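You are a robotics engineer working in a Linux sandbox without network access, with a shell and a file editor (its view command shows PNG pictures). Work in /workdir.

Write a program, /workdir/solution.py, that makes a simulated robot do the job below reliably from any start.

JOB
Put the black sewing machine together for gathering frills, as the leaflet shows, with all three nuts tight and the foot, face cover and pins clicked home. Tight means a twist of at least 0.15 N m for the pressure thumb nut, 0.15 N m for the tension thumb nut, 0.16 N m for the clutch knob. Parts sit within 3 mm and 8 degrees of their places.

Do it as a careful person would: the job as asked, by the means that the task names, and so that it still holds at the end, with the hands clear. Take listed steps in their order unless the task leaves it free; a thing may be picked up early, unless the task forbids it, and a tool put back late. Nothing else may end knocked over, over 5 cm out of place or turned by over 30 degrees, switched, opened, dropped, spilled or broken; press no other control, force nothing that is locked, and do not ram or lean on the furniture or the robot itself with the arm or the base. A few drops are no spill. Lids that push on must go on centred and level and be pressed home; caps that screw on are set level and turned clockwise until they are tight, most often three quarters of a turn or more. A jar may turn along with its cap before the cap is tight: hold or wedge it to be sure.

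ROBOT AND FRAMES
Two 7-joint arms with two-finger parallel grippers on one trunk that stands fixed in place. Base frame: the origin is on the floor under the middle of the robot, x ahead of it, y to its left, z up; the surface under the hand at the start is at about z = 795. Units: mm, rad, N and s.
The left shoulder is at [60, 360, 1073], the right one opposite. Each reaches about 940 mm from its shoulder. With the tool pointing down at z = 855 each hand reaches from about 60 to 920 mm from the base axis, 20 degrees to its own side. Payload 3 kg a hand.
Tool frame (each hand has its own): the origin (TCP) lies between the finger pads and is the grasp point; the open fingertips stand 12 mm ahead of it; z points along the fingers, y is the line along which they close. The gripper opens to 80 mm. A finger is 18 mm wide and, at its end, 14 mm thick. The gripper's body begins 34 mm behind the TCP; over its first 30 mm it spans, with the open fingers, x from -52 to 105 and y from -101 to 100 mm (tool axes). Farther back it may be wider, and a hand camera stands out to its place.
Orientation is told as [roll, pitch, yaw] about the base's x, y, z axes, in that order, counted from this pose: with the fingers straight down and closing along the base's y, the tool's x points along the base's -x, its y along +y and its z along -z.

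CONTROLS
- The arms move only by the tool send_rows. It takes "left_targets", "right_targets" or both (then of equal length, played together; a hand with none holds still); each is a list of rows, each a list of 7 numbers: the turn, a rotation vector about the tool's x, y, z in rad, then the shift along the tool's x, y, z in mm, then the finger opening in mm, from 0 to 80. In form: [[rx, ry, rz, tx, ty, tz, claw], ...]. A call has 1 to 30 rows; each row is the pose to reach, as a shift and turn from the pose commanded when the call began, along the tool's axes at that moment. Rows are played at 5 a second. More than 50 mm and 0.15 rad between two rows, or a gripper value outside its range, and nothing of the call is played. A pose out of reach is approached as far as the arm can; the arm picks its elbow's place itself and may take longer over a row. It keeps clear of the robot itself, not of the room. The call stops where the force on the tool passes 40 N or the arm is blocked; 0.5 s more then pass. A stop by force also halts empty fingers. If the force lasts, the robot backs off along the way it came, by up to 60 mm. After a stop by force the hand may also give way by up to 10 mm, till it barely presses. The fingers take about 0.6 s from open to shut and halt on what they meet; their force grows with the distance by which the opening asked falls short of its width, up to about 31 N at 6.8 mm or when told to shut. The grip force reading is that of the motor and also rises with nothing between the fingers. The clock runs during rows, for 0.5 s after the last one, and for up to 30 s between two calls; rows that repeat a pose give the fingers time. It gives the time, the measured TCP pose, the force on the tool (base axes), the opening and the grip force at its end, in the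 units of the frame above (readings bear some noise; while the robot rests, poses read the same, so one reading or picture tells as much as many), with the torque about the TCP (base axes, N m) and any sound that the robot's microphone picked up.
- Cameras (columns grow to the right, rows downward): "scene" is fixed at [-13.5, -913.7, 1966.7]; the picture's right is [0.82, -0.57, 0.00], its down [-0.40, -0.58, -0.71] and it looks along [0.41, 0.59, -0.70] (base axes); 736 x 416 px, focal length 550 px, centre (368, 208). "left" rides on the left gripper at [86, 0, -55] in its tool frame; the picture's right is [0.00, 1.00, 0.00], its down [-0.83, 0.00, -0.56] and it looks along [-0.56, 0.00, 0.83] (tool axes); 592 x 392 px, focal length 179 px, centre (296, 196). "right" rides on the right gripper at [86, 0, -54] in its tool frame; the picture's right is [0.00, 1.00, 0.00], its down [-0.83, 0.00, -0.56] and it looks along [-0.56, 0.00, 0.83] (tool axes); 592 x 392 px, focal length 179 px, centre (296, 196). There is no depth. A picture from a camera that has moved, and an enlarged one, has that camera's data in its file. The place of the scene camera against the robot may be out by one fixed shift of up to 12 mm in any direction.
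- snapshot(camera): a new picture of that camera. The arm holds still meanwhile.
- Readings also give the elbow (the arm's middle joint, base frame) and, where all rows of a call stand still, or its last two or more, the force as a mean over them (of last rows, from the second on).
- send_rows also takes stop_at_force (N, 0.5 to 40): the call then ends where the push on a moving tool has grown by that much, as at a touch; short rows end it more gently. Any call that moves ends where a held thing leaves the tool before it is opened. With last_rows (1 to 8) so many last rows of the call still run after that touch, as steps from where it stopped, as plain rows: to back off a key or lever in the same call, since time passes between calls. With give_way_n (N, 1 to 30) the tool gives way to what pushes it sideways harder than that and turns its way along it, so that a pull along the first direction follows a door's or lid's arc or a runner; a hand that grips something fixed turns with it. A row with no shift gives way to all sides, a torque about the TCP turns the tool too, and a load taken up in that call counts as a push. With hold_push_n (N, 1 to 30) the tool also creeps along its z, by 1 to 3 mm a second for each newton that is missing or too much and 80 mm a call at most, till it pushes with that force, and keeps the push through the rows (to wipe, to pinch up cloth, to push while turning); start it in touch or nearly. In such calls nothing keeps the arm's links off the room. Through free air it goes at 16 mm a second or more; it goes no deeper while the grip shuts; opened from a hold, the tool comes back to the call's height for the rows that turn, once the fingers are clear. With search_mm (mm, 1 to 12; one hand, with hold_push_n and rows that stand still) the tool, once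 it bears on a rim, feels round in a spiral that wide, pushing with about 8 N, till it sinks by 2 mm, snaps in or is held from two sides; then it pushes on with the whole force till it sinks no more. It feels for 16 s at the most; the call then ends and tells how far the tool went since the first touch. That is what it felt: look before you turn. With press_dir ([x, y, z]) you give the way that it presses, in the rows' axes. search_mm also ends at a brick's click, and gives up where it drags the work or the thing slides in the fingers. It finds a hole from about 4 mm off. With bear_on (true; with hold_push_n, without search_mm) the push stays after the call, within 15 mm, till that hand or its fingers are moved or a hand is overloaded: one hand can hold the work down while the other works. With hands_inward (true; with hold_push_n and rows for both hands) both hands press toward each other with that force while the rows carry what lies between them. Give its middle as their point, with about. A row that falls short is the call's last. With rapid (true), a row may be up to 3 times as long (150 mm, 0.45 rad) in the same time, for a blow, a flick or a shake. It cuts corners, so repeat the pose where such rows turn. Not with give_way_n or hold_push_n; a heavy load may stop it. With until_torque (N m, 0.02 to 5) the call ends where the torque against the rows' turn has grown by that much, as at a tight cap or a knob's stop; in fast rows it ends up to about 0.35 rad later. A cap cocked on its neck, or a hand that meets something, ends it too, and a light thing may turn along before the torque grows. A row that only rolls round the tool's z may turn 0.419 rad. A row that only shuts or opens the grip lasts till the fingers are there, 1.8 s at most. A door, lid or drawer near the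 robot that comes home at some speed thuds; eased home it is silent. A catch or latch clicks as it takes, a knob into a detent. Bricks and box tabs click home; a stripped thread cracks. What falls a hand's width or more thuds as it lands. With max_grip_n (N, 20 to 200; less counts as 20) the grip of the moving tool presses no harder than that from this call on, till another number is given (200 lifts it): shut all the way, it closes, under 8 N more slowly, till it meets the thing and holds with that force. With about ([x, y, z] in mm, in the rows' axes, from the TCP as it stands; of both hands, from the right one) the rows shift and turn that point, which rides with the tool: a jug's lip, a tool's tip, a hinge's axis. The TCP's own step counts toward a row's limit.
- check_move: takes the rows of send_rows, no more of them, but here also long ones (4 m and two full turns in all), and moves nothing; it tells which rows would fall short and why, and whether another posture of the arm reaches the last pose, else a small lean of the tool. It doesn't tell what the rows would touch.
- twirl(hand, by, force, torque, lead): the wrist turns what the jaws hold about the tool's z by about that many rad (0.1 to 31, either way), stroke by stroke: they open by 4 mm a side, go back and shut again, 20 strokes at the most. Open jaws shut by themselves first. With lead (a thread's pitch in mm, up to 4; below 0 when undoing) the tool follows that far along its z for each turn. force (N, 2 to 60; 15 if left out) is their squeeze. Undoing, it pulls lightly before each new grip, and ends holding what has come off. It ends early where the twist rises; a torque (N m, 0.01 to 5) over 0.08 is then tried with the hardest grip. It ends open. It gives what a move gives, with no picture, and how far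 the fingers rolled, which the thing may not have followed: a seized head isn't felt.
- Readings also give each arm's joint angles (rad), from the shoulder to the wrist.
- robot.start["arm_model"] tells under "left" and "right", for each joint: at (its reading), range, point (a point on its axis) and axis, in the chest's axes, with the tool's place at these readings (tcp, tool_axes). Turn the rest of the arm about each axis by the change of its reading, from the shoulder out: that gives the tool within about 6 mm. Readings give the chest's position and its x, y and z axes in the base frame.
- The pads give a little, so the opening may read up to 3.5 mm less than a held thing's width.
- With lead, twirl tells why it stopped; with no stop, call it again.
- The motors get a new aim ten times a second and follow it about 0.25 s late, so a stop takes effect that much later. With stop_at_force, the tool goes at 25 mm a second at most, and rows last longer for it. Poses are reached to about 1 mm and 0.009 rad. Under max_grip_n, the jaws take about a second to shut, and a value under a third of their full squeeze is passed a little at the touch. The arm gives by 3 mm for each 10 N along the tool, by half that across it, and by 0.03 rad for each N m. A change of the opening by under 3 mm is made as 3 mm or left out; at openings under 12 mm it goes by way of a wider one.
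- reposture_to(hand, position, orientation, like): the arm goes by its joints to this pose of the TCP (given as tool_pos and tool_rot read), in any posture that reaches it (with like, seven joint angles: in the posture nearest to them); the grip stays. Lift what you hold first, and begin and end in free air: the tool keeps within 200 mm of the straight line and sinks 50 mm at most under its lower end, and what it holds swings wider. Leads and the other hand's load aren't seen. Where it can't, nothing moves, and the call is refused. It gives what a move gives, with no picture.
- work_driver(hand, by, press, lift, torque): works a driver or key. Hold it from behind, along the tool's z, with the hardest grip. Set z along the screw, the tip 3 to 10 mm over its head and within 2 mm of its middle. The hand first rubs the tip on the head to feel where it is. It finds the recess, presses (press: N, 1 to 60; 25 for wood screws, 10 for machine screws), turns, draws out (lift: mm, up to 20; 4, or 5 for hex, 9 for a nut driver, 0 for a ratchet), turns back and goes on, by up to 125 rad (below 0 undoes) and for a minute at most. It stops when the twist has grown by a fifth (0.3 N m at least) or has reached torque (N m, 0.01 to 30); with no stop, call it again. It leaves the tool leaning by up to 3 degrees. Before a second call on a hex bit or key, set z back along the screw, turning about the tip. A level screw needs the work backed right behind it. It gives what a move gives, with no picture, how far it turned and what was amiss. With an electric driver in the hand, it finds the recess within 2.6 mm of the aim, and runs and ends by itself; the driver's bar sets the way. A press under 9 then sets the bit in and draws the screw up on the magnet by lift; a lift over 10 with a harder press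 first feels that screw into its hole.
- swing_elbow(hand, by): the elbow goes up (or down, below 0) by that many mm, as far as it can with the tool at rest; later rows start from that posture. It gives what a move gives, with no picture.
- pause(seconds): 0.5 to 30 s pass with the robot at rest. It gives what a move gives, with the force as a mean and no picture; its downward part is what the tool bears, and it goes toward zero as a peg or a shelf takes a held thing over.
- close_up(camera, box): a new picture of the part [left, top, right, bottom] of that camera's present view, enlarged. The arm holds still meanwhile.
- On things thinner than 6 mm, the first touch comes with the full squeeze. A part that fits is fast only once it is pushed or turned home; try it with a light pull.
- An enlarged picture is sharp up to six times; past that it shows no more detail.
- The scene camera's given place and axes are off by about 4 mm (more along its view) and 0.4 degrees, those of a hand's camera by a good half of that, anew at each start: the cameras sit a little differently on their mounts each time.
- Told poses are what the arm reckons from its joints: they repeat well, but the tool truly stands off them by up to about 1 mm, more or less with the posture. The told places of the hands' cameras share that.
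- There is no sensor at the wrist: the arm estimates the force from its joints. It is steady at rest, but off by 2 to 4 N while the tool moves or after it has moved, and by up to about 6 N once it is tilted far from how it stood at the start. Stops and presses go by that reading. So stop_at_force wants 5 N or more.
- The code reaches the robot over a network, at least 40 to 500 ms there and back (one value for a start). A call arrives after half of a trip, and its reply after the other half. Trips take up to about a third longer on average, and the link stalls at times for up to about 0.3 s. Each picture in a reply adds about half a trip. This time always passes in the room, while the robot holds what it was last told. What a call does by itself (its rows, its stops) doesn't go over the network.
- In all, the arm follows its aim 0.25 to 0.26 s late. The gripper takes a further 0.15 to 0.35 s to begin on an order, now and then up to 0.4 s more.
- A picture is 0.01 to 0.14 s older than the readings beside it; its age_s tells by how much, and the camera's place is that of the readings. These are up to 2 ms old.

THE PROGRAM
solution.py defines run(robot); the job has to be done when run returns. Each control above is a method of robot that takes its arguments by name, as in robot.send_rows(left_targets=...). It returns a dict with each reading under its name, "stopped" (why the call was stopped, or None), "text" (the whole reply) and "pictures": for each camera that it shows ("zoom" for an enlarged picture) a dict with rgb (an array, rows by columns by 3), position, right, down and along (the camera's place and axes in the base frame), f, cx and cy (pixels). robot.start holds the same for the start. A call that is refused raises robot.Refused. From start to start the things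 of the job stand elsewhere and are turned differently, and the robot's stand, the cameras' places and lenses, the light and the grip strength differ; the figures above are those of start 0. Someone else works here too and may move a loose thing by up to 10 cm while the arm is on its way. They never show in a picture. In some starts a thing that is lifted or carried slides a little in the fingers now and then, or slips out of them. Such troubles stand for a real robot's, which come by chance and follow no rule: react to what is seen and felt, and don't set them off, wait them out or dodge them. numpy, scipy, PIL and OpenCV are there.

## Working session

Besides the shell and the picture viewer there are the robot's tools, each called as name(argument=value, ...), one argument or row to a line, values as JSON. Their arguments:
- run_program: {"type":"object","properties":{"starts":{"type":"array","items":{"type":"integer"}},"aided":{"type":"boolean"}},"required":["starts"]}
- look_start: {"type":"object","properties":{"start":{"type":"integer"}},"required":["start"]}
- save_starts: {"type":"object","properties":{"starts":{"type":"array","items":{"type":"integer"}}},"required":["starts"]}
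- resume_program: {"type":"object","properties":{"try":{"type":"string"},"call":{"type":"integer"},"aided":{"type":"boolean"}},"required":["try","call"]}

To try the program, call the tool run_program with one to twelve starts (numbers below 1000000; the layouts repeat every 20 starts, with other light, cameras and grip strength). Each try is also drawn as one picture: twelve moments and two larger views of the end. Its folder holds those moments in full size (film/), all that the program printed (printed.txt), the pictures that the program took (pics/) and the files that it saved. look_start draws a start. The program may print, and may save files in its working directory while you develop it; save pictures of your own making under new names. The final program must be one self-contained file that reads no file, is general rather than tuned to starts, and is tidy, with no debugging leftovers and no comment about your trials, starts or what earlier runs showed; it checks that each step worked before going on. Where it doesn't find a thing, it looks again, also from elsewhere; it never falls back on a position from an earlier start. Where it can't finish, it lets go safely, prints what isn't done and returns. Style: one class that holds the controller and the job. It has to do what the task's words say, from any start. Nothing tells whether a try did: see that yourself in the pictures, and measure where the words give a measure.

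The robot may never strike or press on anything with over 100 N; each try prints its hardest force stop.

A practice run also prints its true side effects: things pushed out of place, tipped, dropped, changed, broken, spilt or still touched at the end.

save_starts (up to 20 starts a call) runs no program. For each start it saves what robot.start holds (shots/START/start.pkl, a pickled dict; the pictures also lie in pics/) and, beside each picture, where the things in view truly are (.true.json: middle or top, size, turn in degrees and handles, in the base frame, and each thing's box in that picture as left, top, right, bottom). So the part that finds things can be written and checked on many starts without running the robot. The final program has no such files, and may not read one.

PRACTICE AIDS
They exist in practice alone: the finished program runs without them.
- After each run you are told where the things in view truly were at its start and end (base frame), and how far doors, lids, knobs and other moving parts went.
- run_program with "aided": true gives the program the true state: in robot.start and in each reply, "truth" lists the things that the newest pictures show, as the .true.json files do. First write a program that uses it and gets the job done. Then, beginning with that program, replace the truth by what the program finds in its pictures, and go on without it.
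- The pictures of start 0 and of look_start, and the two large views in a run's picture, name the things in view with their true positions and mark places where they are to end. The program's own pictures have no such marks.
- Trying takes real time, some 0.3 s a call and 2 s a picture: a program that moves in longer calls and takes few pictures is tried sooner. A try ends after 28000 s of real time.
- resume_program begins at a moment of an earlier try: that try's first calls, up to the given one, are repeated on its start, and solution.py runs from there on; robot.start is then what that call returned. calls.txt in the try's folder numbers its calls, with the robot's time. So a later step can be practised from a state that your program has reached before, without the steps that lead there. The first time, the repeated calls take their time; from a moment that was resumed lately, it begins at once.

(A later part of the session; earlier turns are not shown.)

```bash
cd /workdir && cat src/f_plan.py src/g_hands.py src/h_job.py
```

```text
    # ---------------------------------------------------------------- choosing how to carry a part

    @staticmethod
    def open_width(name):
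        return STEPS[name]["width"] + 14

    def seat(self, name):
        return self.machine @ STEPS[name]["seat"]

    def plan_pick(self, hand, name, hold, pose=None):
        """How the hand gets this hold on the part, which may stand at another pose: cost, way and posture."""
        pose = self.parts[name]["pose"] if pose is None else pose
        turns = range(0, 360, KINDS[NAMES[name]].get("period", 30 if hold[2, 2] < -0.99 else 15))
        low = name == "foot" and hold[2, 2] > -0.6
        back = pose @ shift(-45, 0, 45) @ inv(pose) if low else shift(z=HOVER)
        ways = [[back @ pose @ turn(Z, angle) @ hold, pose @ turn(Z, angle) @ hold] for angle in turns]
        on_bed = pose[2, 3] > self.machine[2, 3] - 5
        with self.supposing(**{name: pose}):
            return self.choose(hand, ways, self.open_width(name), [name, "room", "tray"] + ["machine"] * bool(on_bed))

    def plan_fit(self, hand, name, hold):
        """How the hand takes the part to its seat with this hold: cost, way and posture."""
        step, seat, ways = STEPS[name], self.seat(name), []
        for roll in step.get("rolls", ALL_ROUND):
            home = seat @ shift(z=step.get("ends", 0)) @ turn(Z, roll) @ hold
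            if name == "foot":
                ways.append([seat @ shift(*offset) @ hold for offset in ((-70, 0, 22), (-45, 0, 0), (-5, 0, 0))])
            else:
                stroke = [home @ turn(Z, angle) for angle in (85, 170)] * step.get("screw", False)
                ways.append([shift(*seat[:3, 2] * (step["meets"] + 22 - step.get("ends", 0))) @ home, home, *stroke])
        with self.supposing(**{name: None}):
            return self.choose(hand, ways, step["width"] + 6, ["machine", *self.done], need=0)

    def takers(self, name):
        """The hands and holds that can take the part to its seat, each with its cost, the best first."""
        takers = [(self.plan_fit(hand, name, hold)[0] + self.doubt[hand], hand, hold)
                  for hand in HANDS for hold in STEPS[name]["grasps"]]
        return sorted((taker for taker in takers if np.isfinite(taker[0])), key=cheapest)

    def givers(self, name):
        """The hands and holds that can take the part away from where it is, the best first."""
        tip, givers = KINDS[NAMES[name]]["tip"], []
        for leans in ((0,), (15, -15), (30, -30), (45, -45), (-55,)):
            holds = [grasp(tip + 9 * np.sin(np.radians(abs(lean))) * (tip < 9), lean) for lean in leans]
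            if name == "cover":
                holds = [turn(Z, angle) @ hold for hold in holds for angle in range(0, 180, 30)]
            if name in ("plate", "foot") and leans[0]:
                holds += [shift(z=tip) @ turn(X, side) @ shift(z=-tip) @ hold for hold in holds for side in (-10, 10)]
            givers += [(self.plan_pick(hand, name, hold)[0] + self.doubt[hand] + abs(leans[0]) / 30, hand, hold)
                       for hand in HANDS for hold in holds]
            if min(givers, key=cheapest)[0] < 7 and (leans[0] or name != "foot"):
                break
        if min(givers, key=cheapest)[0] > 12:
            givers += [(self.plan_pick(hand, name, hold)[0] + 3, hand, hold)
                       for hand in HANDS for hold in self.awkward_holds(hand, name)]
        return sorted((giver for giver in givers if np.isfinite(giver[0])), key=cheapest)

    def awkward_holds(self, hand, name):
        """Of many random holds that lean every way, the few that leave hand and arm the most room."""
        model, pose, half = KINDS[NAMES[name]], self.parts[name]["pose"], STEPS[name]["width"] / 2
        holds, slants = [], []
        for yaw, lean, side in self.random.uniform((0, -70, -21), (360, 45, 21), (12000, 3)):
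            across, along = np.sin(np.radians(np.abs((side, lean))))
            tip = (half + 13) * across + 7 * along + (0.5 if name not in ("plate", "cover", "wheel") else model["tip"])
            tip = max(tip, model["size"][2] - 12)
            if tip + half * across < model["size"][2] - 2.5:
                yaw = yaw // 180 * 180 if name in ("plate", "foot") else yaw
                holds.append(turn(Z, yaw) @ shift(z=tip) @ turn(X, side) @ grasp(0, lean))
                slants.append(abs(side))
        tools = pose @ np.array(holds)
        room = np.minimum(self.box_gap(*self.hand_balls(hand, tools, fingers=False), self.obstacles()),
                          self.box_gap(*self.hand_balls(hand, tools, 2 * half + 14), self.obstacles([name, "room", "tray"])))
        tried = np.repeat([k for k in np.flatnonzero(room > 2) if self.in_reach(hand, [tools[k]])][:600], 12).astype(int)
        if not len(tried):
            return []
        q, good = self.solve(hand, tools[tried], self.seeds(len(tried)) + (0, 1, 0, -1, 0, 0, 0), 30)
        low, high = self.arms[hand]["limits"]
        good &= np.minimum(q - low, high - q).min(1) > 0.06
        q, tried = q[good], tried[good]
        if not len(tried):
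            return []
        merit = np.minimum(np.minimum(self.gap(hand, q, with_hand=False), 3 * room[tried]), 25) - np.array(slants)[tried] / 2
        best = np.argsort(-merit)[:8]
        self.found[hand] += list(q[best])
        return [holds[k] for k in dict.fromkeys(tried[best])]

    def free_spots(self, name):
        """Poses on the table at which the part has room, the middle between the arms first."""
        places = plane(self.machine @ shift(0, -60, TABLE), (225, 500), 25).reshape(-1, 3)
        radius = np.hypot(*KINDS[NAMES[name]]["size"][:2])
        keep_free = [box(*spans, self.machine) for spans in WORKING_ROOM]
        room = self.box_gap(places[:, None] + 5 * Z, radius, self.obstacles([name, "room"]) + keep_free)
        cost = np.linalg.norm(places[:, :2] - (430, 0), axis=1) + 6 * np.maximum(0, 70 - room)
        cost[(room < 25) | (apply(inv(self.machine), places)[:, 0] < radius - 230)] = np.inf
        for place in self.shunned:
            cost[np.linalg.norm(places - place, axis=1) < radius + 50] = np.inf
        spots = []
        for k in np.argsort(cost)[:np.isfinite(cost).sum()]:
            if len(spots) < 10 and all(np.linalg.norm(places[k] - spot) > 60 for spot in spots):
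                spots.append(places[k])
        return [shift(*spot) @ turn(Z, yaw) for spot in spots for yaw in range(0, KINDS[NAMES[name]].get("period", 1), 45)]

    def parking_spot(self, hand):
        """A free spot at which the hand can put down what it holds."""
        name, hold = self.held[hand]
        best = np.inf, None
        for spot in self.free_spots(name) + [self.machine @ spot for spot in BED_SPOTS] * (name == "foot"):
            best = min(best, (self.plan_pick(hand, name, hold, spot)[0], spot), key=cheapest)
            if best[0] < 4:
                break
        if best[1] is None:
            raise RuntimeError("there is no room to put it down")
        return best[1]

    def plan_relay(self, name, takers, givers, limit=np.inf):
        """The hand, hold and spot by which the part gets to where one of the takers can have it."""
        best = limit, None
        spots = [self.machine @ spot for spot in BED_SPOTS] * (name == "foot") + self.free_spots(name)
        for spot in spots:
            onward = min(fit + self.plan_pick(hand, name, hold, spot)[0] for fit, hand, hold in takers[:4])
            for cost, hand, hold in givers[:8]:
                if cost + onward < best[0]:
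                    there = self.plan_pick(hand, name, hold, spot)[0] / 2
                    best = min(best, (cost + there + onward, (hand, hold, spot)), key=cheapest)
            if best[1] and best[0] < givers[0][0] + takers[0][0] + 8:
                break
        return best[1]

    def plan(self, name):
        """The hand and hold that take the part on, and the spot where it is to be taken anew, if it must be."""
        takers = self.takers(name)
        if not takers:
            raise RuntimeError("no arm reaches its seat")
        cost, *direct = min(((fit + self.plan_pick(hand, name, hold)[0], hand, hold, None)
                             for fit, hand, hold in takers), key=cheapest)
        relay = cost > takers[0][0] + 7 and self.plan_relay(name, takers, self.givers(name), cost)
        if not relay and not np.isfinite(cost):
            raise RuntimeError("no arm can take it")
        return relay or direct

    def troublesome(self, name):
        """Whether the part stands in the hands' way to the foot's seat, or will be hard to get at later."""
        if name == "foot":
            return False
        hold, seat = STEPS["foot"]["grasps"][0], self.seat("foot")
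        balls = self.hand_balls("left", [seat @ shift(x, 0, 0) @ hold for x in (-45, -25, -5)], 20, load=False)
        if self.box_gap(*balls, [self.part_box(self.parts[name])]).min() < 8:
            return True
        earlier = list(STEPS)[:list(STEPS).index(name)]
        with self.supposing(**{step: self.seat(step) for step in earlier}):
            later = self.givers(name)
        return not later or later[0][0] > 7 and self.givers(name)[0][0] < later[0][0] - 2

    # ---------------------------------------------------------------- taking and putting down

    def sight(self, hand, name, reach):
        """The part as the hand's camera sees it within so far of its place in the map, and the view."""
        kind, pose = self.parts[name]["kind"], self.parts[name]["pose"]
        x, y, z = KINDS[kind]["size"]
        view = self.shoot(hand, apply(pose, (0, 0, 0.7 * z)), 2 * (max(x, y) + reach) + 10 + z / 2)
        guesses = [pose] + [found for _, found in self.scan(view, kind, pose, (reach, reach))[:2]]
        found = [self.settle(view, kind, guess)[1] for guess in guesses]
        scores = self.likeness(view, kind, found)
        if scores.max() < 0.3:
            self.lose(name)
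            raise RuntimeError("it is not where it was")
        turns = [found[scores.argmax()] @ turn(Z, angle) for angle in range(0, 360, KINDS[kind].get("period", 360))]
        return dict(self.parts[name], pose=max(turns, key=lambda way: way[:3, 0] @ pose[:3, 0]), score=scores.max()), view

    def locate(self, hand, name):
        """Puts the part right in the map by a look from as straight above as the hand can get."""
        here, eye = self.tool(hand), self.eye(hand)
        aside = (self.parts[name]["pose"] - eye)[:3, 3] * (1, 1, 0)
        looks = [shift(*aside * share) @ shift(z=rise) @ here for share in (1, 0.8, 0.6, 0.4, 0.2) for rise in (0, 40)]
        look = next((look for look in looks if self.in_picture(look @ self.lens[hand], name) and self.may_go(hand, look)), None)
        if look is not None:
            self.exits[hand].append(here)
            self.move(hand, look)
        self.parts[name] = self.sight(hand, name, 8 if NAMES[name] == "pin" else 25)[0]
        if look is not None:
            self.move(hand, self.exits[hand].pop())

    def in_picture(self, eye, name):
        """Whether a hand's camera at this pose has the whole of the part in its picture."""
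        part = self.parts[name]
        x, y, z = apply(inv(eye), part["pose"][:3, 3])
        margin = min(30, max(KINDS[part["kind"]]["size"][:2])) + 8
        return abs(x) + margin < 1.5 * z and abs(y) + margin < z

    def lose(self, name):
        self.last_seen[name] = self.parts.pop(name)["pose"]

    @staticmethod
    def shade(view, pose):
        """How light a reel's thread is beside its upper flange."""
        toward = unit((view["pose"] - pose)[:3, 3] * (1, 1, 0))
        sides = np.array([apply(turn(Z, angle), toward) for angle in range(-40, 41, 10)])
        thread, flange = (np.nanmedian(sample(view, pose[:3, 3] + radius * sides + np.reshape(heights, (-1, 1, 1)) * Z))
                          for radius, heights in ((14.5, (15, 20, 25, 30)), (12, (42,))))
        return thread / flange

    def bring(self, hand, plan):
        """Takes the hand to the start of a planned way, and gives that way."""
        _, way, q = plan
        if way is None or not self.travel(hand, q):
            raise RuntimeError(f"the {hand} arm has no free way there")
        self.exits[hand] = [way[0]]
        return way

    def pick(self, hand, name, hold):
        """Takes the part with this hold and lifts it."""
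        plan = self.plan_pick(hand, name, hold)
        self.withdraw(hand)
        self.grip(hand, self.open_width(name))
        over, goal = self.bring(hand, plan)
        back, planned = (over - goal)[:3, 3], self.parts[name]["pose"]
        from_above = abs(back @ Z) > 0.9 * np.linalg.norm(back)
        if from_above:
            self.locate(hand, name)
        goal = self.parts[name]["pose"] @ inv(planned) @ goal
        if np.linalg.norm((goal - over)[:3, 3] + back) > 6:
            raise RuntimeError("it has been moved")
        self.move(hand, shift(*0.45 * back) @ goal)
        if from_above and NAMES[name] != "pin":
            part, view = self.sight(hand, name, 8)
            if np.linalg.norm((part["pose"] - self.parts[name]["pose"])[:3, 3]) > 3.5:
                self.parts[name] = part
                raise RuntimeError("it has been moved")
            if name == "reel 1" and "felt 2" in self.done and hold[2, 2] < -0.99:
                self.parts[name]["shade"] = self.shade(view, part["pose"])
                if self.parts[name]["shade"] > self.parts.get("reel 2", {}).get("shade", 0.34):
                    self.swap_reels()
                    raise RuntimeError("this is the lighter reel")
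        self.reach(hand, shift(*3 * unit(back)) @ goal, 4, stop_at_force=10)
        if not self.slide(hand, -3 * unit(back), 0.7, stop_at_force=6):
            self.slide(hand, 0.3 * unit(back))
        if abs(self.grip(hand, 0) - STEPS[name]["width"]) > 3:
            self.grip(hand, self.open_width(name))
            self.lose(name)
            raise RuntimeError("the fingers did not get it")
        self.take(hand, name, hold @ twist(untwist(inv(goal) @ self.tool(hand)) * (0, 1, 0, 1, 0, 1)))
        self.slide(hand, 10 * Z, 4)
        self.move(hand, self.exits[hand].pop(), 15)

    def swap_reels(self):
        reels = {name: self.parts.pop(name) for name in ("reel 1", "reel 2") if name in self.parts}
        self.parts.update({"reel 2" if name == "reel 1" else "reel 1": part for name, part in reels.items()})

    def take(self, hand, name, hold):
        """Enters in the map that the hand has the part, in this hold."""
        self.parts.pop(name, None)
        self.held[hand], self.pinch[hand] = (name, hold), self.now[hand + "_opening"]
        edges = KINDS[NAMES[name]]["edges"][0][::3, :3]
        points = apply(inv(hold), np.vstack([edges, edges * (1, 1, 0)]))
        self.load[hand] = np.c_[points, np.full(len(points), 10 if name == "wheel" else 4)]

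    def carried(self, hand):
        """The pose of the part that the hand holds."""
        return self.tool(hand) @ inv(self.held[hand][1])

    def let_go(self, hand, pose):
        """Enters in the map that the hand's part is now at the pose, or with None that it is lost."""
        self.last_seen[self.held[hand][0]] = self.carried(hand)
        name, _ = self.held.pop(hand)
        self.load[hand] = np.zeros((0, 4))
        if pose is not None:
            self.parts[name] = dict(kind=NAMES[name], pose=pose, score=1)

    def release(self, hand, pose, out):
        """Opens the fingers round the part, which stays at the pose, and draws the hand out this way."""
        name = self.held[hand][0]
        self.let_go(hand, pose)
        self.grip(hand, STEPS[name]["width"] + (5 if name in ("case", "bobbin") else 9))
        self.slide(hand, 12 * out, 4)
        while self.exits[hand]:
            self.move(hand, self.exits[hand].pop(), 20)

    def put_down(self, hand, spot):
        name, hold = self.held[hand]
        _, goal = self.bring(hand, self.plan_pick(hand, name, hold, spot))
        self.reach(hand, shift(z=35) @ goal, 15)
        if not self.slide(hand, -23 * Z, 3, stop_at_force=8):
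            self.shunned.append(spot[:3, 3])
            raise RuntimeError("something stands where it was to be put")
        self.slide(hand, -16 * Z, 1, stop_at_force=6)
        there = self.carried(hand)
        self.release(hand, shift(*there[:2, 3], spot[2, 3]) @ turn(Z, np.degrees(roll_pitch_yaw(there)[2])), Z)
        self.locate(hand, name)

    # ---------------------------------------------------------------- fitting

    def way_out(self, name):
        return -self.seat(name)[:3, 0] if name == "foot" else self.seat(name)[:3, 2]

    def depth(self, hand):
        """How far the held part still is from its seat, along its way in."""
        name = self.held[hand][0]
        return (self.carried(hand) - self.seat(name))[:3, 3] @ self.way_out(name)

    def fit(self, hand):
        """Takes the held part to its seat, makes it fast there and lets go."""
        name, hold = self.held[hand]
        step, out = STEPS[name], self.way_out(name)
        way = self.bring(hand, self.plan_fit(hand, name, hold))
        if name == "foot":
            self.exits[hand].append(way.pop(1))
            self.move(hand, self.exits[hand][-1])
        self.heard = ""
        self.insert(hand, shift(*out * (step["meets"] + 5 - step.get("ends", 0))) @ way[1])
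        if step.get("screw"):
            self.screw(hand)
        if step.get("click") and name != "foot":
            self.click(hand, -out)
        self.release(hand, self.seat(name), out)
        if name == "foot":
            self.push_foot_home(hand, way)
        self.on_seat(hand, name)
        self.done.append(name)

    def insert(self, hand, before):
        """Feels the held part into its hole or onto its stud, from this pose of the tool and from beside it."""
        name = self.held[hand][0]
        step, out = STEPS[name], self.way_out(name)
        ends = step.get("ends", 0)
        aim = ends - (0 if step.get("drop") or name == "foot" else 3)
        across = self.seat(name)[:3, 1]
        for aside in (0 * across, -across, across, np.cross(out, across), np.cross(across, out)):
            self.reach(hand, shift(*1.6 * aside) @ before, 15)
            for search in (0, 3, 5)[:2 if aside.any() else 3]:
                if search:
                    self.press(hand, -out, 10, search_mm=search)
                if self.depth(hand) > aim + 0.5:
                    self.slide(hand, -out * (self.depth(hand) - aim), 1.5, stop_at_force=9)
                if self.depth(hand) < ends + step.get("play", 2.5):
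                    return
            self.slide(hand, out * (step["meets"] + 5 - self.depth(hand)), 4)
        raise RuntimeError("it does not go in")

    def click(self, hand, way):
        for force in (26, 30, 30):
            self.press(hand, way, force, 12)
            if "snap" in self.heard:
                return
        raise RuntimeError("it did not click home")

    def screw(self, hand):
        """Turns the held nut until it is tight, and tries that with a firm grip."""
        for _ in range(9):
            if "rose" in str(self.call("twirl", hand, by=12.5, force=15, torque=0.25, lead=1.0)["stopped"]):
                self.grip(hand, 0)
                if not self.play(hand, [(0, 0, 0.012 * k, 0, 0, 0) for k in range(1, 26)], until_torque=0.2):
                    return
        self.grip(hand, 0)
        raise RuntimeError("it does not get tight")

    def push_foot_home(self, hand, way):
        """Pushes the foot, which sits loosely on its peg, with the shut fingers until it clicks."""
        ahead = -self.way_out("foot")
        self.grip(hand, 0)
        self.exits[hand] = [way[0], shift(*-40 * ahead) @ way[1]]
        self.move(hand, self.exits[hand][-1])
        self.reach(hand, shift(*-17 * ahead - Z) @ way[1], 15)
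        self.slide(hand, 15 * ahead, 1.5, stop_at_force=10)
        self.click(hand, ahead)
        self.withdraw(hand)

    def on_seat(self, hand, name):
        self.shoot(hand, apply(self.seat(name), (0, 0, 5)), 2 * max(KINDS[NAMES[name]]["size"]) + 30)

    # ---------------------------------------------------------------- the job

    def search(self, name):
        """Looks for a part that is not in the map: round where it was last, then everywhere."""
        places = [apply(self.machine, (x, y, TABLE)) for _, x, y in SURVEY + SECOND_SURVEY]
        if name in self.last_seen:
            last = np.r_[self.last_seen[name][:2, 3], places[0][2]]
            places = [last] + sorted(places, key=lambda place: np.linalg.norm(place - last))
        for place in places:
            self.look_over(HANDS[bool(place[1] < 40)], place)
            if name in self.parts:
                return
        raise RuntimeError("it was not found")

    def advance(self, name):
        """Does the next thing that the part needs."""
        holder = next((hand for hand in self.held if self.held[hand][0] == name), None)
        if holder:
            self.put_down(holder, self.parking_spot(holder))
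        elif name not in self.parts:
            self.search(name)
        else:
            hand, hold, spot = self.plan(name)
            self.pick(hand, name, hold)
            if spot is None:
                self.fit(hand)
            else:
                self.put_down(hand, spot)

    def make_room(self, name):
        with self.supposing(**dict.fromkeys(self.parts)):
            takers = self.takers(name)
        givers = self.givers(name)
        relay = takers and givers and self.plan_relay(name, takers, givers)
        if relay:
            self.pick(relay[0], name, relay[1])
            self.put_down(relay[0], relay[2])

    def persist(self, name, action, finished):
        for _ in range(12):
            if finished():
                return
            try:
                action(name)
            except RuntimeError as trouble:
                print(f"{name}: {trouble}")
        if not finished():
            raise RuntimeError(f"the {name} could not be fitted")

    def work(self):
        self.find_machine()
        self.calibrate()
        self.find_leaflet()
        self.survey()
        for name in STEPS:
            if name in self.parts and self.troublesome(name):
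                try:
                    self.make_room(name)
                except RuntimeError as trouble:
                    print(f"{name}: {trouble}")
        for name in STEPS:
            self.persist(name, self.advance, lambda: name in self.done)
        for hand in HANDS:
            self.park(hand)
```

```bash
cd /workdir && cat solution.py devjob.py harness.py tr.sh iss.sh vv.py; ls runs | tail -30; df -h /workdir | tail -1
```

```text
import sys; sys.path.append('/workdir')
from devjob import *
import traceback
def run(robot):
    J=begin(Dev,robot,0)
    def persist(name,action,finished):
        lost=0
        for _ in range(8):
            if finished() or lost: break
            try: action(name)
            except RuntimeError as e:
                J.say('!!',name,e); lost+='not found' in str(e)
        if not finished():
            J.say('GAVE UP',name)
            for h in list(J.held): J.put_down(h,J.parking_spot(h))
    J.persist=persist
    try: J.work()
    except Exception: J.say(traceback.format_exc()[-900:])
    J.say('end; not done',[n for n in STEPS if n not in J.done]); print('not done',[n for n in STEPS if n not in J.done])
"""Practice wrapper: logs views and state."""
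from job import *
from harness import *
import sys
class Dev(SewingMachineJob):
    def shoot(s,hand,point,span):
        v=super().shoot(hand,point,span)
        f=sys._getframe(1); tags=[]
        while f and len(tags)<3: tags.append(f.f_code.co_name); f=f.f_back
        pickle.dump(dict({k:x for k,x in v.items() if k!='rgb'},n=s.robot.n,tags=tags,point=np.array(point),span=span,tool=s.tool(hand),machine=s.machine,doing=getattr(s,'doing',None),truth=s.robot.truth,held=dict(getattr(s,'held',{}))),open('views.log','ab'))
        return v
    def say(s,*a): print(f"#{s.robot.n} {s.now['time']:.0f}s",*a,file=open('trace.txt','a'))
    def M(s,p): return apply(inv(s.machine),p[:3,3]).round(1).tolist()
    def advance(s,name):
        s.doing=name; return super().advance(name)
    def make_room(s,name):
        s.doing=name; s.say('make_room',name); return super().make_room(name)
    def survey(s):
        super().survey(); pickle.dump(state(s),open('map.pkl','wb'))
        s.say('survey',s.machine[:3,3].round(1),'missing',[n for n in NAMES if n not in s.parts],'low',{n:round(float(p['score']),2) for n,p in s.parts.items() if p['score']<0.55})
    def pick(s,hand,name,hold):
        s.notes=[]; at=s.M(s.parts[name]['pose'])
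        try: return super().pick(hand,name,hold)
        finally: s.say('pick',name,hand[0],f'lean{np.degrees(np.arccos(-hold[2,2])):.0f}',at,*s.notes,'o',s.now[hand+'_opening'])
    def sight(s,hand,name,reach):
        a=s.parts[name]['pose']; s.notes=getattr(s,'notes',[]); b,v=super().sight(hand,name,reach); e=(v['pose']-a)[:3,3]
        s.notes.append(f"[{b['score']:.2f} {np.linalg.norm(a[:3,3]-b['pose'][:3,3]):.1f} {np.degrees(np.arccos(unit(e)[2])):.0f}d]"+(f"sh{s.shade(v,b['pose']):.2f}" if name[:4]=='reel' and reach<10 else '')); return b,v
    def put_down(s,hand,spot):
        name=s.held[hand][0]; s.notes=[]; super().put_down(hand,spot); s.say('   put',name,s.M(s.parts[name]['pose']),*s.notes)
    def call(s,control,hand,**k):
        q0=s.joints(hand); m0=np.array(s.now[hand+'_moment']); r=super().call(control,hand,**k)
        if 'until_torque' in k: s.notes.append('U(%s roll %.2f M %.2f>%.2f)'%('stop' if r['stopped'] else 'free',s.joints(hand)[6]-q0[6],m0@s.tool(hand)[:3,2],r[hand+'_moment']@s.tool(hand)[:3,2])+r.get('heard','')); return r
        if getattr(s,'fitting',None) and ('stop_at_force' in k or 'hold_push_n' in k or control=='twirl'):
            n,hold=s.fitting; P=inv(s.seat(n))@s.tool(hand)@inv(hold); F=s.seat(n)[:3,:3].T@r[hand+'_ft_force']
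            s.notes.append(('S%d'%k['search_mm'] if 'search_mm' in k else 'P' if 'hold_push_n' in k else 'T%.1f'%r['fingers rolled'] if control=='twirl' else 'stop' if r['stopped'] else 'free')+'(%.1f %.1f %.1f|%.0f %.0f %.0f)'%(*P[:3,3],*F)+r.get('heard',''))
        elif r.get('heard') or r['stopped'] and 'changed by' not in r['stopped']: s.say('      >>',control,hand,r['stopped'] and r['stopped'].split('): ')[-1][:50],r.get('heard',''),s.M(s.tool(hand)))
        return r
    def fit(s,hand):
        s.notes=[]; s.fitting=s.held[hand]
        try: return super().fit(hand)
        finally: s.say('   fit',s.fitting[0],hand[0],*s.notes); s.fitting=None
def views(run):
    import glob,cv2
    d=glob.glob(f'/workdir/runs/{run}')[0]; f=open(d+'/views.log','rb'); out=[]; fs=sorted(glob.glob(d+'/pics/*zoom.png'),key=lambda f:int(f.split('/')[-1].split('_')[0]))
    while True:
        try: v=pickle.load(f)
        except EOFError: return out
        v['fn']=fs[len(out)] if len(out)<len(fs) else None; out.append(v)
def rgb(v):
    if 'rgb' not in v: v['rgb']=cv2.imread(v['fn'])[:,:,::-1].astype(np.float32)
    return v
def state(J): return {k:getattr(J,k) for k in('machine','mount','bias','fixed','parts')}
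"""Practice harness: logs calls, keeps checkpoints."""
import pickle, json, os, time, numpy as np
np.set_printoptions(precision=2,suppress=True,linewidth=190)
class Proxy:
    def __init__(s,robot,n=0,verbose=True):
        s._r=robot; s.n=n; s.start=robot.start; s.Refused=robot.Refused; s.job=None; s.verbose=verbose; s.truth=None
    def __getattr__(s,name):
        f=getattr(s._r,name)
        def g(**kw):
            try: r=f(**kw)
            except s.Refused as e:
                print('   REFUSED',name,str(e)[:30],kw.get('hand'),np.round(kw.get('like',0),2),np.round(s.job.joints(kw.get('hand','left')),2),file=open('trace.txt','a')); raise
            s.n+=1; s.truth=r.get('truth')
            if 'left_tool_pos' in r: pickle.dump((s.n,name,kw,{k:v for k,v in r.items() if k not in('pictures','truth','arm_model')}),open('log.pkl','ab'))
            if s.verbose and 'left_tool_pos' in r and name not in('snapshot','close_up') and (s.verbose>1 or r['stopped'] or 'heard' in r or 'out of reach' in r['text'] or name!='reposture_to' and (len(kw)>1 or 'mean force' in r['text'])):
                hs=[kw['hand']] if 'hand' in kw else [h for h in('left','right') if h+'_targets' in kw]
                for h in hs:
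                    p=np.array(r[h+'_tool_pos'])
                    if s.job is not None and s.job.machine is not None: p=np.linalg.inv(s.job.machine)[:3]@np.r_[p,1]
                    o={k:(np.round(v,2).tolist() if k!='hand' else v) for k,v in kw.items() if k not in('left_targets','right_targets','hand','position','orientation','like')}
                    dq=f" dq={np.abs(np.array(kw['like'])-r[h+'_joint angles']).max():.2f}" if 'like' in kw else ''
                    print(f"  #{s.n} {r['time']} {name[:6]} {h[0]} p={p.round(1).tolist()} F={r[h+'_ft_force']} M={np.linalg.norm(r[h+'_moment']):.2f} o={r[h+'_opening']}/{r[h+'_gripper_force']}{dq}",'STOP' if r['stopped'] else '',*o.values(), ('q='+str(np.round(r[h+'_joint angles'],2).tolist())) if s.verbose>1 else '')
                for l in r['text'].split('\n'):
                    if l and 'changed by as much' not in l and not l.startswith(('time','left_','right_','chest','left joints','right joints','stops so far','hardest press')): print('      >>',l.replace('the commanded pose now lies on the row\'s line, as far along as the tool got','').replace('the force on the tool changed by as much as was asked','force'))
            return r
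        return g
def checkpoint(J,tag):
    d={k:v for k,v in J.__dict__.items() if k not in('robot',)}
    d['now']={k:v for k,v in d['now'].items() if k!='pictures'}
    pickle.dump((J.robot.n,d),open(f'state_{tag}.pkl','wb')); print(f'== CHECKPOINT {tag} call {J.robot.n}')
def begin(cls,robot,verbose=True):
    if robot.start.get('time',1)<0.01:
        P=Proxy(robot,0,verbose); J=cls(P); J.resumed=None
    else:
        import glob
        best=None
        for f in sorted(glob.glob('/workdir/runs/*/state_*.pkl'))[::-1]:
            try: n_,d_=pickle.load(open(f,'rb'))
            except Exception: continue
            dt=robot.start['time']-d_['now']['time']
            dq=max(np.abs(np.array(robot.start[h+'_joint angles'])-d_['now'][h+'_joint angles']).max() for h in('left','right'))
            e=dq*100+abs(dt)
            if best is None or e<best[0]-1e-9: best=(e,f,n_,d_)
            if e<0.1: break
        _,fn,n,d=best; print('resumed',fn,best[0])
        J=cls.__new__(cls); J.__dict__.update(d); P=J.robot=Proxy(robot,n,verbose); J.resumed=fn.split('state_')[1][:-4]
        if 'left_tool_pos' in robot.start: J.now=robot.start
    P.job=J
    return J
sed -e 's/ \+/ /g' -e 's/send_rows //' -e 's/^#[0-9]* [0-9]*s //' -e 's/, -60.3\]/]/' -e 's/ lean0//' "$@"
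for f in "$@"; do echo "== $f"; sh tr.sh runs/$f/trace.txt | grep -E "${PAT:-!!|>>|GAVE|REFUSED|make_room|survey|S5\(|Error}" | sed -E 's/\(([-0-9.]+) ([-0-9.]+) ([-0-9.]+)\|[^)]*\)/(\3)/g' | awk '{ if (length($0)>300) print substr($0,1,200) " ... " substr($0,length($0)-90); else print }' | uniq -c | sed 's/^ *1 //'; done
"""vv.py RUN doing tag [cols] : sheet of logged views"""
from devjob import *
from geo import save,sheet,gam
import sys,glob,re
def pickv(runs,doing,tag):
    out=[]
    for d in sorted(glob.glob('runs/'+runs)):
        for v in views(d[5:]):
            if v['fn'] and re.fullmatch(doing,str(v['doing'])) and re.search(tag,' '.join(v['tags'])): v['run']=d.split('start')[1]; out.append(v)
    return out
if __name__=='__main__':
    V=pickv(*sys.argv[1:4]); cols=int(sys.argv[4]) if len(sys.argv)>4 else 4; V=V[:int(sys.argv[5])] if len(sys.argv)>5 else V[:16]
    w=1300//cols
    save('v/a.png',sheet([gam(cv2.resize(rgb(v)['rgb'],(w,w*392//592),interpolation=cv2.INTER_AREA),0.7) for v in V],cols,[f"{v['run']} #{v['n']} {v['doing']} {v['tags'][0]}" for v in V]))
016_start40
016_start60
017_start100
017_start101
017_start102
017_start103
017_start107
017_start108
017_start109
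017_start111
018_start120
018_start124
018_start125
018_start128
019_start140
019_start145
019_start148
019_start156
020_start145
020_start148
020_start151
020_start156
021_start162
021_start164
021_start167
021_start169
021_start172
021_start173
021_start178
021_start179
/dev/vda        252G  3.3G   78G   4% /
```

```bash
cd /workdir && sh tr.sh runs/021_start162/trace.txt | cut -c1-260; sh iss.sh 021_start172 021_start169 | cut -c1-330
```

```text
survey [539.9 172.2 800.2] missing [] low {}
pick case l lean20 [-151.3, 390.7] [0.65 0.2 20d] [0.57 0.3 54d] o 29.8
fit case l stop(-0.1 0.5 1.0|-0 3 0)
pick bobbin l lean15 [-91.7, 502.1] [0.78 0.4 18d] [0.89 0.3 50d] o 18.2
fit bobbin l stop(0.9 0.3 1.0|0 -0 0)
pick plate l lean15 [-172.4, 264.6] [0.88 0.8 18d] o 21.2
!! plate it is not where it was
pick plate l lean15 [-193.9, 329.0] [0.84 0.7 18d] [0.73 1.5 50d] o 7.2
fit plate l free(0.5 -0.6 -1.2|-1 3 5)
pick foot r lean18 [-169.3, 196.2] [0.79 1.7 16d] [0.69 0.3 46d] o 13.5
put foot [-76.3, 174.6, 0.0] [0.81 2.2 18d]
pick foot r lean58 [-76.3, 174.6, 0.0] o 13.0
fit foot r free(-5.3 -0.9 -0.5|-1 -1 0) stop(-10.9 0.8 -0.2|-1 -1 0) P(-9.1 1.3 -0.2|-26 -10 3)snap free(-32.3 -0.9 -1.1|2 0 -1) free(-57.8 -1.8 20.7|2 -0 -1)
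pick cover l [-67.8, 325.4] [0.79 0.2 0d] [0.78 0.3 38d] o 17.0
fit cover l stop(-0.5 -0.1 6.8|1 -2 -0) S3(0.9 -0.5 0.5|0 -1 1) free(1.3 -0.6 0.4|-0 -0 6) P(1.3 -0.7 -2.4|-1 2 26)snap
pick disc 1 l [84.4, 387.5, -44.1] [0.75 1.0 0d] [0.65 0.4 41d] o 25.2
 REFUSED reposture_to it found no way there; nothing left [ 2.22 0.76 -1.3 2.93 -2.28 0.99 -2.67] [ 2.39 0.81 -1.44 2.8 -2.43 0.56 -2.58]
fit disc 1 l
!! disc 1 the left arm has no free way there
put disc 1 [-199.4, -259.8] [0.76 0.3 0d]
pick disc 1 r [-199.4, -259.8] [0.90 0.9 0d] [0.77 0.6 39d] o 25.0
fit disc 1 r stop(0.8 -0.7 0.3|-1 -1 0)
pick disc 2 l [114.2, 341.6, -44.1] [0.74 0.6 0d] [0.71 0.5 40d] o 25.2
fit disc 2 l stop(-0.1 0.0 0.9|-1 -1 -0)
pick short_spring r [-102.6, -269.1] [0.72 0.6 18d] [0.67 0.2 39d] o 15.0
fit short_spring r stop(0.4 -0.2 25.6|-2 -1 1) S3(1.3 -1.1 0.3|-1 0 0) free(1.3 -0.8 0.2|1 -2 6)
pick tension_nut l lean15 [179.8, -12.2] [0.92 0.5 0d] [0.74 0.3 28d] o 26.0
put tension_nut [-175.3, -260.6] [0.75 1.0 0d]
pick tension_nut r [-175.3, -260.6] [0.73 0.9 0d] [0.74 0.4 38d] o 26.0
fit tension_nut r free(0.8 -0.1 6.0|1 -2 7) T12.5(0.9 -0.4 3.9|-3 -1 -1) T12.5(1.5 -0.6 1.2|-1 -1 -1) T12.5(1.4 -0.7 -1.1|-2 -0 -0) T7.2(1.0 -1.3 -0.9|-2 0 -0) U(stop roll 0.01 M -0.02>-0.01)
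pick long_spring r lean15 [-47.3, -272.5] [0.63 0.5 31d] [0.51 0.5 49d] o 13.5
put long_spring [-148.7, -258.7] [0.72 1.2 9d]
pick long_spring l [-148.7, -258.7] [0.76 0.7 13d] [0.46 0.5 39d] o 13.5
fit long_spring l free(0.6 -0.1 -0.5|-0 -0 4)
pick pressure_nut l [-241.4, 139.8] [0.92 0.6 0d] [0.77 0.7 39d] o 24.0
fit pressure_nut l stop(-0.2 0.8 6.8|-0 1 1) T12.5(0.8 0.8 4.3|-0 1 -1) T12.5(0.6 0.9 2.5|1 0 0) T12.5(0.5 0.5 1.0|1 0 -1) T8.6(0.6 -0.0 1.1|0 1 -1) U(stop roll -0.01 M -0.10>0.01)
pick wheel r [40.1, -513.2] [0.60 0.6 0d] [0.61 0.6 35d] o 32.8
fit wheel r stop(-0.2 0.6 25.2|-6 -2 -2) S3(-0.2 0.8 0.5|-7 -3 -2) free(-0.3 1.1 0.4|-5 1 4)
pick washer l [144.2, 295.9, -44.1] [0.80 0.2 0d] [0.92 0.6 40d] o 30.0
put washer [-176.1, -262.1] [0.73 1.7 13d]
>> right the force on the tool passed its limit at 40 N (th [-176.6, -262.5, -46.9]
pick washer r [-176.1, -262.1] [0.76 1.0 7d] [0.64 0.4 39d] o 30.0
fit washer r stop(-0.6 0.1 17.1|-0 -2 -2) S3(-0.0 0.3 0.2|1 -3 -1) free(-0.1 0.2 0.2|2 0 5)
pick knob r [-92.7, -421.4] [0.82 0.9 0d] [0.73 1.1 38d] o 41.5
fit knob r stop(-0.5 1.2 8.4|-1 -2 -1) T12.5(0.2 0.9 5.6|1 -2 -2) T12.5(-0.1 0.7 2.8|1 -2 -2) T12.5(0.1 0.8 0.3|1 -1 -2) T2.1(-0.5 0.9 -0.2|0 -2 -2) U(stop roll 0.01 M 0.01>-0.26)
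pick pin 1 l [189.2, 336.2, -51.1] [0.75 1.0 0d] o 5.2
fit pin 1 l stop(0.9 1.1 11.5|1 2 -1) S3(0.9 1.4 5.6|-0 1 1) stop(1.1 1.3 5.3|-0 1 0) P(2.1 0.8 -0.0|-3 3 25)snap
pick pin 2 l [208.8, 306.0, -51.1] [0.62 1.0 0d] o 5.2
fit pin 2 l stop(0.8 -0.2 11.3|2 1 1) S3(0.8 -0.4 1.1|2 1 -2)snap free(0.8 -0.2 1.0|-0 2 5) P(3.1 -3.3 -1.5|-1 -1 25)
pick felt 1 l [134.6, 420.0, -44.1] [0.90 1.0 0d] [0.81 0.4 40d] o 27.8
fit felt 1 l free(0.4 0.4 13.0|0 1 -0)
pick felt 2 l [164.6, 373.9, -44.1] [0.87 0.9 0d] [0.86 0.5 40d] o 26.8
fit felt 2 l free(-0.2 -0.5 13.5|0 -0 0)
pick reel 1 r [-194.6, -147.3] [0.95 0.8 6d] [0.76 0.3 33d]sh0.26 o 30.5
fit reel 1 r free(0.3 -0.2 5.0|1 0 1) free(0.3 -0.3 0.4|0 0 7)
pick reel 2 r [122.7, -256.2] [0.83 0.3 26d] [0.72 0.4 33d]sh0.50 o 30.8
fit reel 2 r free(-0.0 0.3 4.6|0 1 1) free(0.1 0.4 -0.6|-0 1 6)
end; not done []
== 021_start172
survey [440.6 -29. 800.2] missing [] low {}
make_room reel 1
 REFUSED reposture_to it found no way there; nothing left [-0.08 -0.03 0.14 2.8 -0.24 0.69 -3.4 ] [ 0. -0.9 0. 2.2 -0. 1.8 0. ]
!! case it slipped out of the fingers
 REFUSED reposture_to it found no way there; nothing left [-0.64 0.55 1.03 2.46 -0.29 0.54 -1.73] [-0.52 -0.52 0.57 2.31 0.36 1.65 -2.48]
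!! case the left arm has no free way there
 REFUSED reposture_to it found no way there; nothing left [-0.43 0.25 0.79 2.43 -0.07 0.71 -1.6 ] [ 0. -0.9 -0. 2.2 0. 1.8 0. ]
!! foot it is not where it was
!! cover it did not click home
 REFUSED reposture_to it found no way there; nothing right [-0.65 0.41 1.64 1.97 -0.37 1.66 -0.61] [-0.42 -0.21 1.04 1.99 0.09 1.74 -0.65]
 REFUSED reposture_to it found no way there; nothing right [-0.76 0.65 1.89 1.96 -0.55 1.63 -0.59] [-0.31 0.01 1.14 1.98 -0.08 1.59 -0.9 ]
 REFUSED reposture_to it found no way there; nothing right [-1.02 0.73 2.28 2.37 -0.64 1.61 -1.03] [-0.51 -0.04 1.34 1.82 -0.06 1.81 -1.3 ]
 REFUSED reposture_to it found no way there; nothing right [-0.52 0.29 1.7 2.16 -0.37 1.48 -1.2 ] [-0.16 -0.43 1.13 2.33 0.09 1.42 -1.72]
 REFUSED reposture_to it found no way there; nothing right [-0.67 0.57 1.93 2.09 -0.55 1.5 -1. ] [-0.35 -0.19 1.4 2.17 0.02 1.41 -1.55]
!! pressure_nut the right arm fell short
>> left the force on the tool passed its limit at 40 N (th [-0.4, 74.5, 243.2]
!! pressure_nut it slipped out of the fingers
!! pressure_nut it was not found
GAVE UP pressure_nut
      5 !! wheel the right arm fell short
 REFUSED reposture_to it found no way there; nothing left [-0.89 -0.28 1.61 2.02 0.31 1.13 1.64] [-0.21 0.5 0.53 1.96 -0.36 0.77 -0.66]
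!! pin 1 the left arm has no free way there
!! felt 2 the left hand met something
== 021_start169
survey [439.6 -29.4 799.8] missing [] low {}
 REFUSED reposture_to it found no way there; nothing left [ 0.48 -0.42 0.92 2.92 -1.64 0.96 -0.28] [ 0.31 -0.15 1.02 2.58 -1.47 1.1 -0.57]
      8 !! long_spring the left hand met something
GAVE UP long_spring
```

```bash
cd /workdir && cat t_refu.py lg2.py t_plan.py fake.py truth.py; sh iss.sh 021_start173 021_start167 | cut -c1-260
```

```text
from devjob import *
from fake import Fake
import glob,re
for d in sorted(glob.glob('runs/'+sys.argv[1])):
    s=int(d.split('start')[1]); L=open(d+'/trace.txt').read().split('\n')
    for i,l in enumerate(L):
        if 'REFUSED' not in l: continue
        J=SewingMachineJob(Fake(s)); J.__dict__.update(pickle.load(open(d+'/map.pkl','rb'))); J.parts={}
        h='left' if 'left' in l else 'right'; b,a=[np.array(x.split(),float) for x in re.findall(r'\[([^]]*)\]',l)]
        J.now=J.robot.set(other(h),PARK,0); J.claw[h]=30
        q=np.linspace(a,b,15); link=J.arms[h]['link']; arm,radii,tools=J.arm_balls(h,q); body,br=J.hand_balls(h,tools)
        outer=np.hstack([arm[:,link>=5],body]),np.r_[radii[link>=5],br]; fore=(link==4)|(link==5)&(radii<40)
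        G=dict(arm=J.box_gap(arm[:,link>2],radii[link>2],J.obstacles()),self=J.ball_gap(*outer,arm[:,link<=2],radii[link<=2]),fore=J.ball_gap(body[:,:len(HAND)-2],br[:len(HAND)-2],arm[:,fore],radii[fore]),hand=J.box_gap(body,br,J.obstacles()))
        nxt=next(x for x in L[i:] if x.startswith('#'))
        tilt=np.degrees(np.arccos(np.clip((tools[:,:3,:3]@tools[0,2,:3])[:,2],-1,1))).max()
        print(s,h[0],' '.join(f'{k} {g.min():.0f}/{g[-1]:.0f}' for k,g in G.items()),'from',J.M(tools[0]),'to',J.M(tools[-1]),'z',tools[-1][:3,2].round(1),f'tilt {tilt:.0f} dq {np.abs(a-b).max():.1f}',re.sub(' +',' ',nxt)[10:36])
from job import *
import pickle,sys,glob
d=glob.glob('runs/'+sys.argv[1])[0]; M=pickle.load(open(d+'/map.pkl','rb'))['machine']; a,b=int(sys.argv[2]),int(sys.argv[3]); f=open(d+'/log.pkl','rb')
while True:
    try: n,name,kw,r=pickle.load(f)
    except EOFError: break
    if a<=n<=b and name!='close_up':
        h=kw.get('hand') or ('left' if 'left_targets' in kw else 'right')
        print(n,r['time'],name[:5],h[0],len(kw.get(h+'_targets',[])),apply(inv(M),r[h+'_tool_pos']).round(1).tolist(),'F',r[h+'_ft_force'],'o',r[h+'_opening'],r[h+'_gripper_force'],(r['stopped'] or '').replace('the force on the tool ','')[:60],r.get('heard',''),*[f'{k[:6]}={v}' for k,v in kw.items() if k in('stop_at_force','hold_push_n','search_mm')])
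"""Offline planning test on all layouts."""
from devjob import *
from fake import Fake
from truth import truth
import glob,sys
NM={'bobbin case':'case','wound bobbin':'bobbin','bobbin cover plate':'plate','gathering foot':'foot','face cover':'cover','tension disc':'disc','short spring':'short_spring','tension thumb nut':'tension_nut','long spring':'long_spring','pressure thumb nut':'pressure_nut','spoked hand wheel':'wheel','clutch washer':'washer','spool felt':'felt','cotton reel':'reel'}
M=pickle.load(open('M.pkl','rb')); M[8]=(489.5,420.8,0); M[9]=(440,-30,0)
def world(k,cls=SewingMachineJob):
    F=Fake(k); J=cls(F); J.doubt=dict(left=0,right=0)
    for h in HANDS: J.now=F.set(h,PARK,0)
    maps=[f for f in sorted(glob.glob('runs/*/map.pkl')) if int(f.split('start')[1].split('/')[0])%20==k]
    if maps: J.__dict__.update(pickle.load(open(maps[-1],'rb'))); J.set_furniture()
    else:
        J.machine=shift(M[k][0],M[k][1],800.3); J.set_furniture(); p=J.machine@shift(190,-400,TABLE)
        J.fixed['leaflet']=[box((0, 40), (-216, 216), (0, 308), p @ LEAFLET_SLOPE),box((130, 300), (-216, 216), (0, 200), p)]
        for t in truth(k):
            kind=NM[t['name']]; P=shift(*t['centre'][:2],t['foot_top_z'][0])@turn(Z,t['yaw'])
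            if kind=='foot': P=P@turn(Z,90)@shift(8.3,0,0)
            J.note(dict(kind=kind,pose=P,score=1))
    J.place_tray(); return J
if __name__=='__main__':
  for k in map(int,sys.argv[1:]):
    J=world(k); out=[]; t=time.time()
    def lean(hold): return '%d'%np.degrees(np.arccos(-hold[2,2]))
    for n in STEPS:
        if n in J.parts and J.troublesome(n):
            with J.supposing(**{m:None for m in J.parts}): tk=J.takers(n)
            g=J.givers(n); r=J.plan_relay(n,tk,g) if g else None
            out.append(f'[{n} '+(f'{r[0][0]}{lean(r[1])} {g[0][0]:.0f}]' if r else 'STUCK]'))
            if r: J.parts[n]['pose']=r[2]
    out.append(f'({time.time()-t:.0f}s)')
    for n in STEPS:
        if n in J.parts:
          try:
            h,hold,spot=J.plan(n); s=h[0]+(lean(hold)+'/%.0f'%J.plan_pick(h,n,hold)[0] if spot is not None else '')
            if spot is not None:
                J.parts[n]['pose']=spot; h,hold,sp2=J.plan(n); s+='>'+h[0]+('!!' if sp2 is not None else '')
            c=J.plan_fit(h,n,hold)[0]; p=J.plan_pick(h,n,hold)[0]
            out.append(f"{n[:4]}:{s}{p:.0f}+{c:.0f}") if '>' in s and n!='washer' or max(c,p)>7 else 0
          except RuntimeError as e: out.append(f'**{n}: {e}**')
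        J.done.append(n); J.parts[n]=dict(kind=NAMES[n],pose=J.machine@STEPS[n]['seat'],score=9)
    print(k,J.machine[:2,3].round(),' '.join(out),round(time.time()-t),flush=True)
"""A kinematic stand-in for the robot, to try the planner offline."""
from job import *
import pickle,copy
class Fake:
    class Refused(Exception): pass
    def __init__(s,k):
        s.start=pickle.load(open(f'/workdir/shots/{k%20}/start.pkl','rb')); s.now=dict(s.start); s.J=SewingMachineJob(s); s.calls=0
    def set(s,h,q,dt):
        P=s.J.links(h,q)[0,7]@s.J.arms[h]['tool']; s.calls+=1
        s.now=dict(s.now); s.now.update({h+'_joint angles':list(q),h+'_tool_pos':list(P[:3,3]),h+'_tool_rot':roll_pitch_yaw(P@DOWN),'time':round(s.now['time']+dt,1),'stopped':None}); s.J.now=s.now; return s.now
    def reposture_to(s,hand,position,orientation,like): return s.set(hand,np.array(like),1+np.abs(np.array(like)-s.J.joints(hand)).max()*1.3)
    def send_rows(s,**k):
        h='left' if 'left_targets' in k else 'right'; P=s.J.tool(h); q=s.J.joints(h)
        for r in k[h+'_targets']: q=s.J.solve(h,P@twist(r[:6]),q,4)[0][0]
        s.now=dict(s.now); s.now[h+'_opening']=r[6]
        return s.set(h,q,0.8+0.2*len(k[h+'_targets']))
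    def close_up(s,camera,box):
        p=dict(s.start['pictures'][camera]); C=s.J.tool(camera)@s.J.lens[camera]
        p.update(position=C[:3,3],right=C[:3,0],down=C[:3,1],along=C[:3,2]); return dict(pictures=dict(zoom=p))
import json,glob,numpy as np,pickle
def truth(s):
    T={}
    for f in glob.glob(f'/workdir/shots/{s}/pics/*.true.json'):
        d=json.load(open(f)); d=d['things'] if isinstance(d,dict) else d
        for t in d: T[(t['name'],tuple(t['centre']))]=t
    return list(T.values())
== 021_start173
survey [490.1 120.8 799.9] missing [] low {}
make_room pressure_nut
!! case it slipped out of the fingers
 REFUSED reposture_to it found no way there; nothing left [-1.05 0.47 1.07 2.6 -0.43 0.34 -1.18] [-0.74 -0.65 0.41 2.44 0.14 1.54 -2.58]
!! bobbin the left arm has no free way there
 REFUSED reposture_to it found no way there; nothing left [ 0.98 -0.02 0.04 2.62 -1.9 0.85 -3.55] [ 0.74 -0.21 0.48 1.89 -0.72 1.78 -1.76]
!! cover it is not where it was
      2 !! disc 1 it slipped out of the fingers
!! tension_nut the right arm fell short
!! tension_nut it slipped out of the fingers
!! tension_nut it was not found
GAVE UP tension_nut
!! pressure_nut the left arm fell short
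!! pressure_nut it slipped out of the fingers
!! pressure_nut it was not found
GAVE UP pressure_nut
!! knob the right arm fell short
>> right the force on the tool passed its limit at 40 N (th [4.1, -233.2, 154.2]
!! knob it slipped out of the fingers
!! knob it was not found
GAVE UP knob
== 021_start167
survey [ 540.5 -128.1 800.6] missing [] low {}
make_room pressure_nut
!! foot it slipped out of the fingers
!! foot it was not found
GAVE UP foot
fit cover l stop(14.0) S3(10.7) stop(10.8) S5(11.0) stop(11.0) stop(12.7) S3(8.1) stop(7.9) stop(12.1) S3(8.0) stop(8.0) stop(8.6) S3(7.9) stop(7.9) stop(8.0) S3(8.1) stop(8.0)
!! cover it does not go in
fit wheel r stop(31.6) S3(17.1) stop(17.0) S5(2.0) stop(1.9)
!! reel 1 this is the lighter reel
```

```bash
cd /workdir && sed -i 's/J=SewingMachineJob(Fake(s))/J=Dev(Fake(s))/' t_refu.py && python t_refu.py '02[01]_*' 2>&1 | tail -50; grep -h -i refus runs/021_start172/calls.txt | head -3
```

```text
Traceback (most recent call last):
  File "/workdir/t_refu.py", line 9, in <module>
    h='left' if 'left' in l else 'right'; b,a=[np.array(x.split(),float) for x in re.findall(r'\[([^]]*)\]',l)]
                                          ^^^
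ValueError: not enough values to unpack (expected 2, got 0)
```

```bash
cd /workdir && sed -i "s/if 'REFUSED' not in l: continue/if 'REFUSED' not in l or l.count('[')!=2: continue/; s/nxt=next(x for x in L\[i:\] if x.startswith('#'))/nxt=next((x for x in L[i:] if x.startswith('#')),'')/; s/J=Dev(Fake(s));/J=Dev(Fake(s)); J.M=lambda p,J=J: apply(inv(J.machine),p[:3,3]).round().astype(int).tolist();/" t_refu.py && python t_refu.py '02[01]_*' 2>&1 | tail -50; grep -h REFUSED runs/0{19,20}*/trace.txt 2>/dev/null | head -3; grep -h "REFUSED" runs/*/printed.txt | cut -c1-400 | sort | uniq -c | sort -rn | head -5
```

```text
162 l arm 26/34 self 27/27 fore 142/142 hand 21/25 from [-113, 0, 102] to [-97, 73, 118] z [ 1.  0. -0.] tilt 16 dq 0.4 fit disc 1 l
169 l arm 78/109 self 27/27 fore 106/121 hand 81/93 from [-123, -4, 208] to [-152, 85, 180] z [ 1.  -0.1 -0.2] tilt 7 dq 0.3 fit short_spring l stop(-0
172 l arm 150/161 self 136/136 fore 77/103 hand 87/87 from [-132, 389, 513] to [-70, 387, 40] z [-0.3  0.2 -0.9] tilt 17 dq 3.4 pick case l lean20 [-77.2,
172 l arm 57/57 self 184/184 fore 120/120 hand 13/13 from [-39, 300, 328] to [8, 143, 29] z [-0.2 -0.2 -0.9] tilt 10 dq 1.1 fit case l
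172 l arm 72/72 self 201/201 fore 91/114 hand 50/50 from [-132, 389, 513] to [36, 205, 64] z [-0.2 -0.1 -1. ] tilt 14 dq 1.6 fit case l stop(-0.9 0.6 -
172 r arm 106/185 self 223/223 fore 64/69 hand 61/65 from [-53, -65, 328] to [-59, 1, 284] z [-0.2 -0.4 -0.9] tilt 8 dq 0.6  put long_spring [-173.1, 
172 r arm 141/256 self 218/218 fore 62/71 hand 36/97 from [-56, -1, 285] to [-51, 20, 339] z [-0.1 -0.2 -1. ] tilt 14 dq 0.8  put long_spring [-173.1, 
172 r arm 129/176 self 178/178 fore 52/59 hand 33/137 from [-66, -2, 355] to [-165, -26, 302] z [ 0.1 -0.3 -1. ] tilt 14 dq 0.9  put long_spring [-173.1, 
172 r arm 46/180 self 200/212 fore 64/64 hand 64/78 from [-153, -19, 234] to [-160, 49, 228] z [-0.1 -0.4 -0.9] tilt 5 dq 0.7  put long_spring [-173.1, 
172 r arm 83/214 self 210/210 fore 64/64 hand 73/120 from [-157, 48, 230] to [-133, 71, 306] z [-0.  -0.2 -1. ] tilt 15 dq 0.8  put long_spring [-173.1, 
172 l arm 77/77 self 224/245 fore 80/80 hand 65/67 from [209, 212, 88] to [3, -13, 275] z [-0.  0. -1.] tilt 10 dq 2.3 s fit pin 1 l
173 l arm 56/56 self 147/147 fore 109/109 hand 5/5 from [-120, 325, 332] to [0, 141, 32] z [-0.  -0.3 -1. ] tilt 14 dq 1.4 fit bobbin l
173 l arm 54/133 self 116/116 fore 84/96 hand 32/35 from [-158, -123, 473] to [-102, -118, 147] z [ 0.9 -0.1 -0.4] tilt 104 dq 1.8 pick foot l lean58 [-78.3,
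   REFUSED reposture_to it found no way there; nothing moved
   REFUSED reposture_to it found no way there; nothing moved
   REFUSED reposture_to it found no way there; nothing moved
     48    REFUSED reposture_to it found no way there; nothing moved
```

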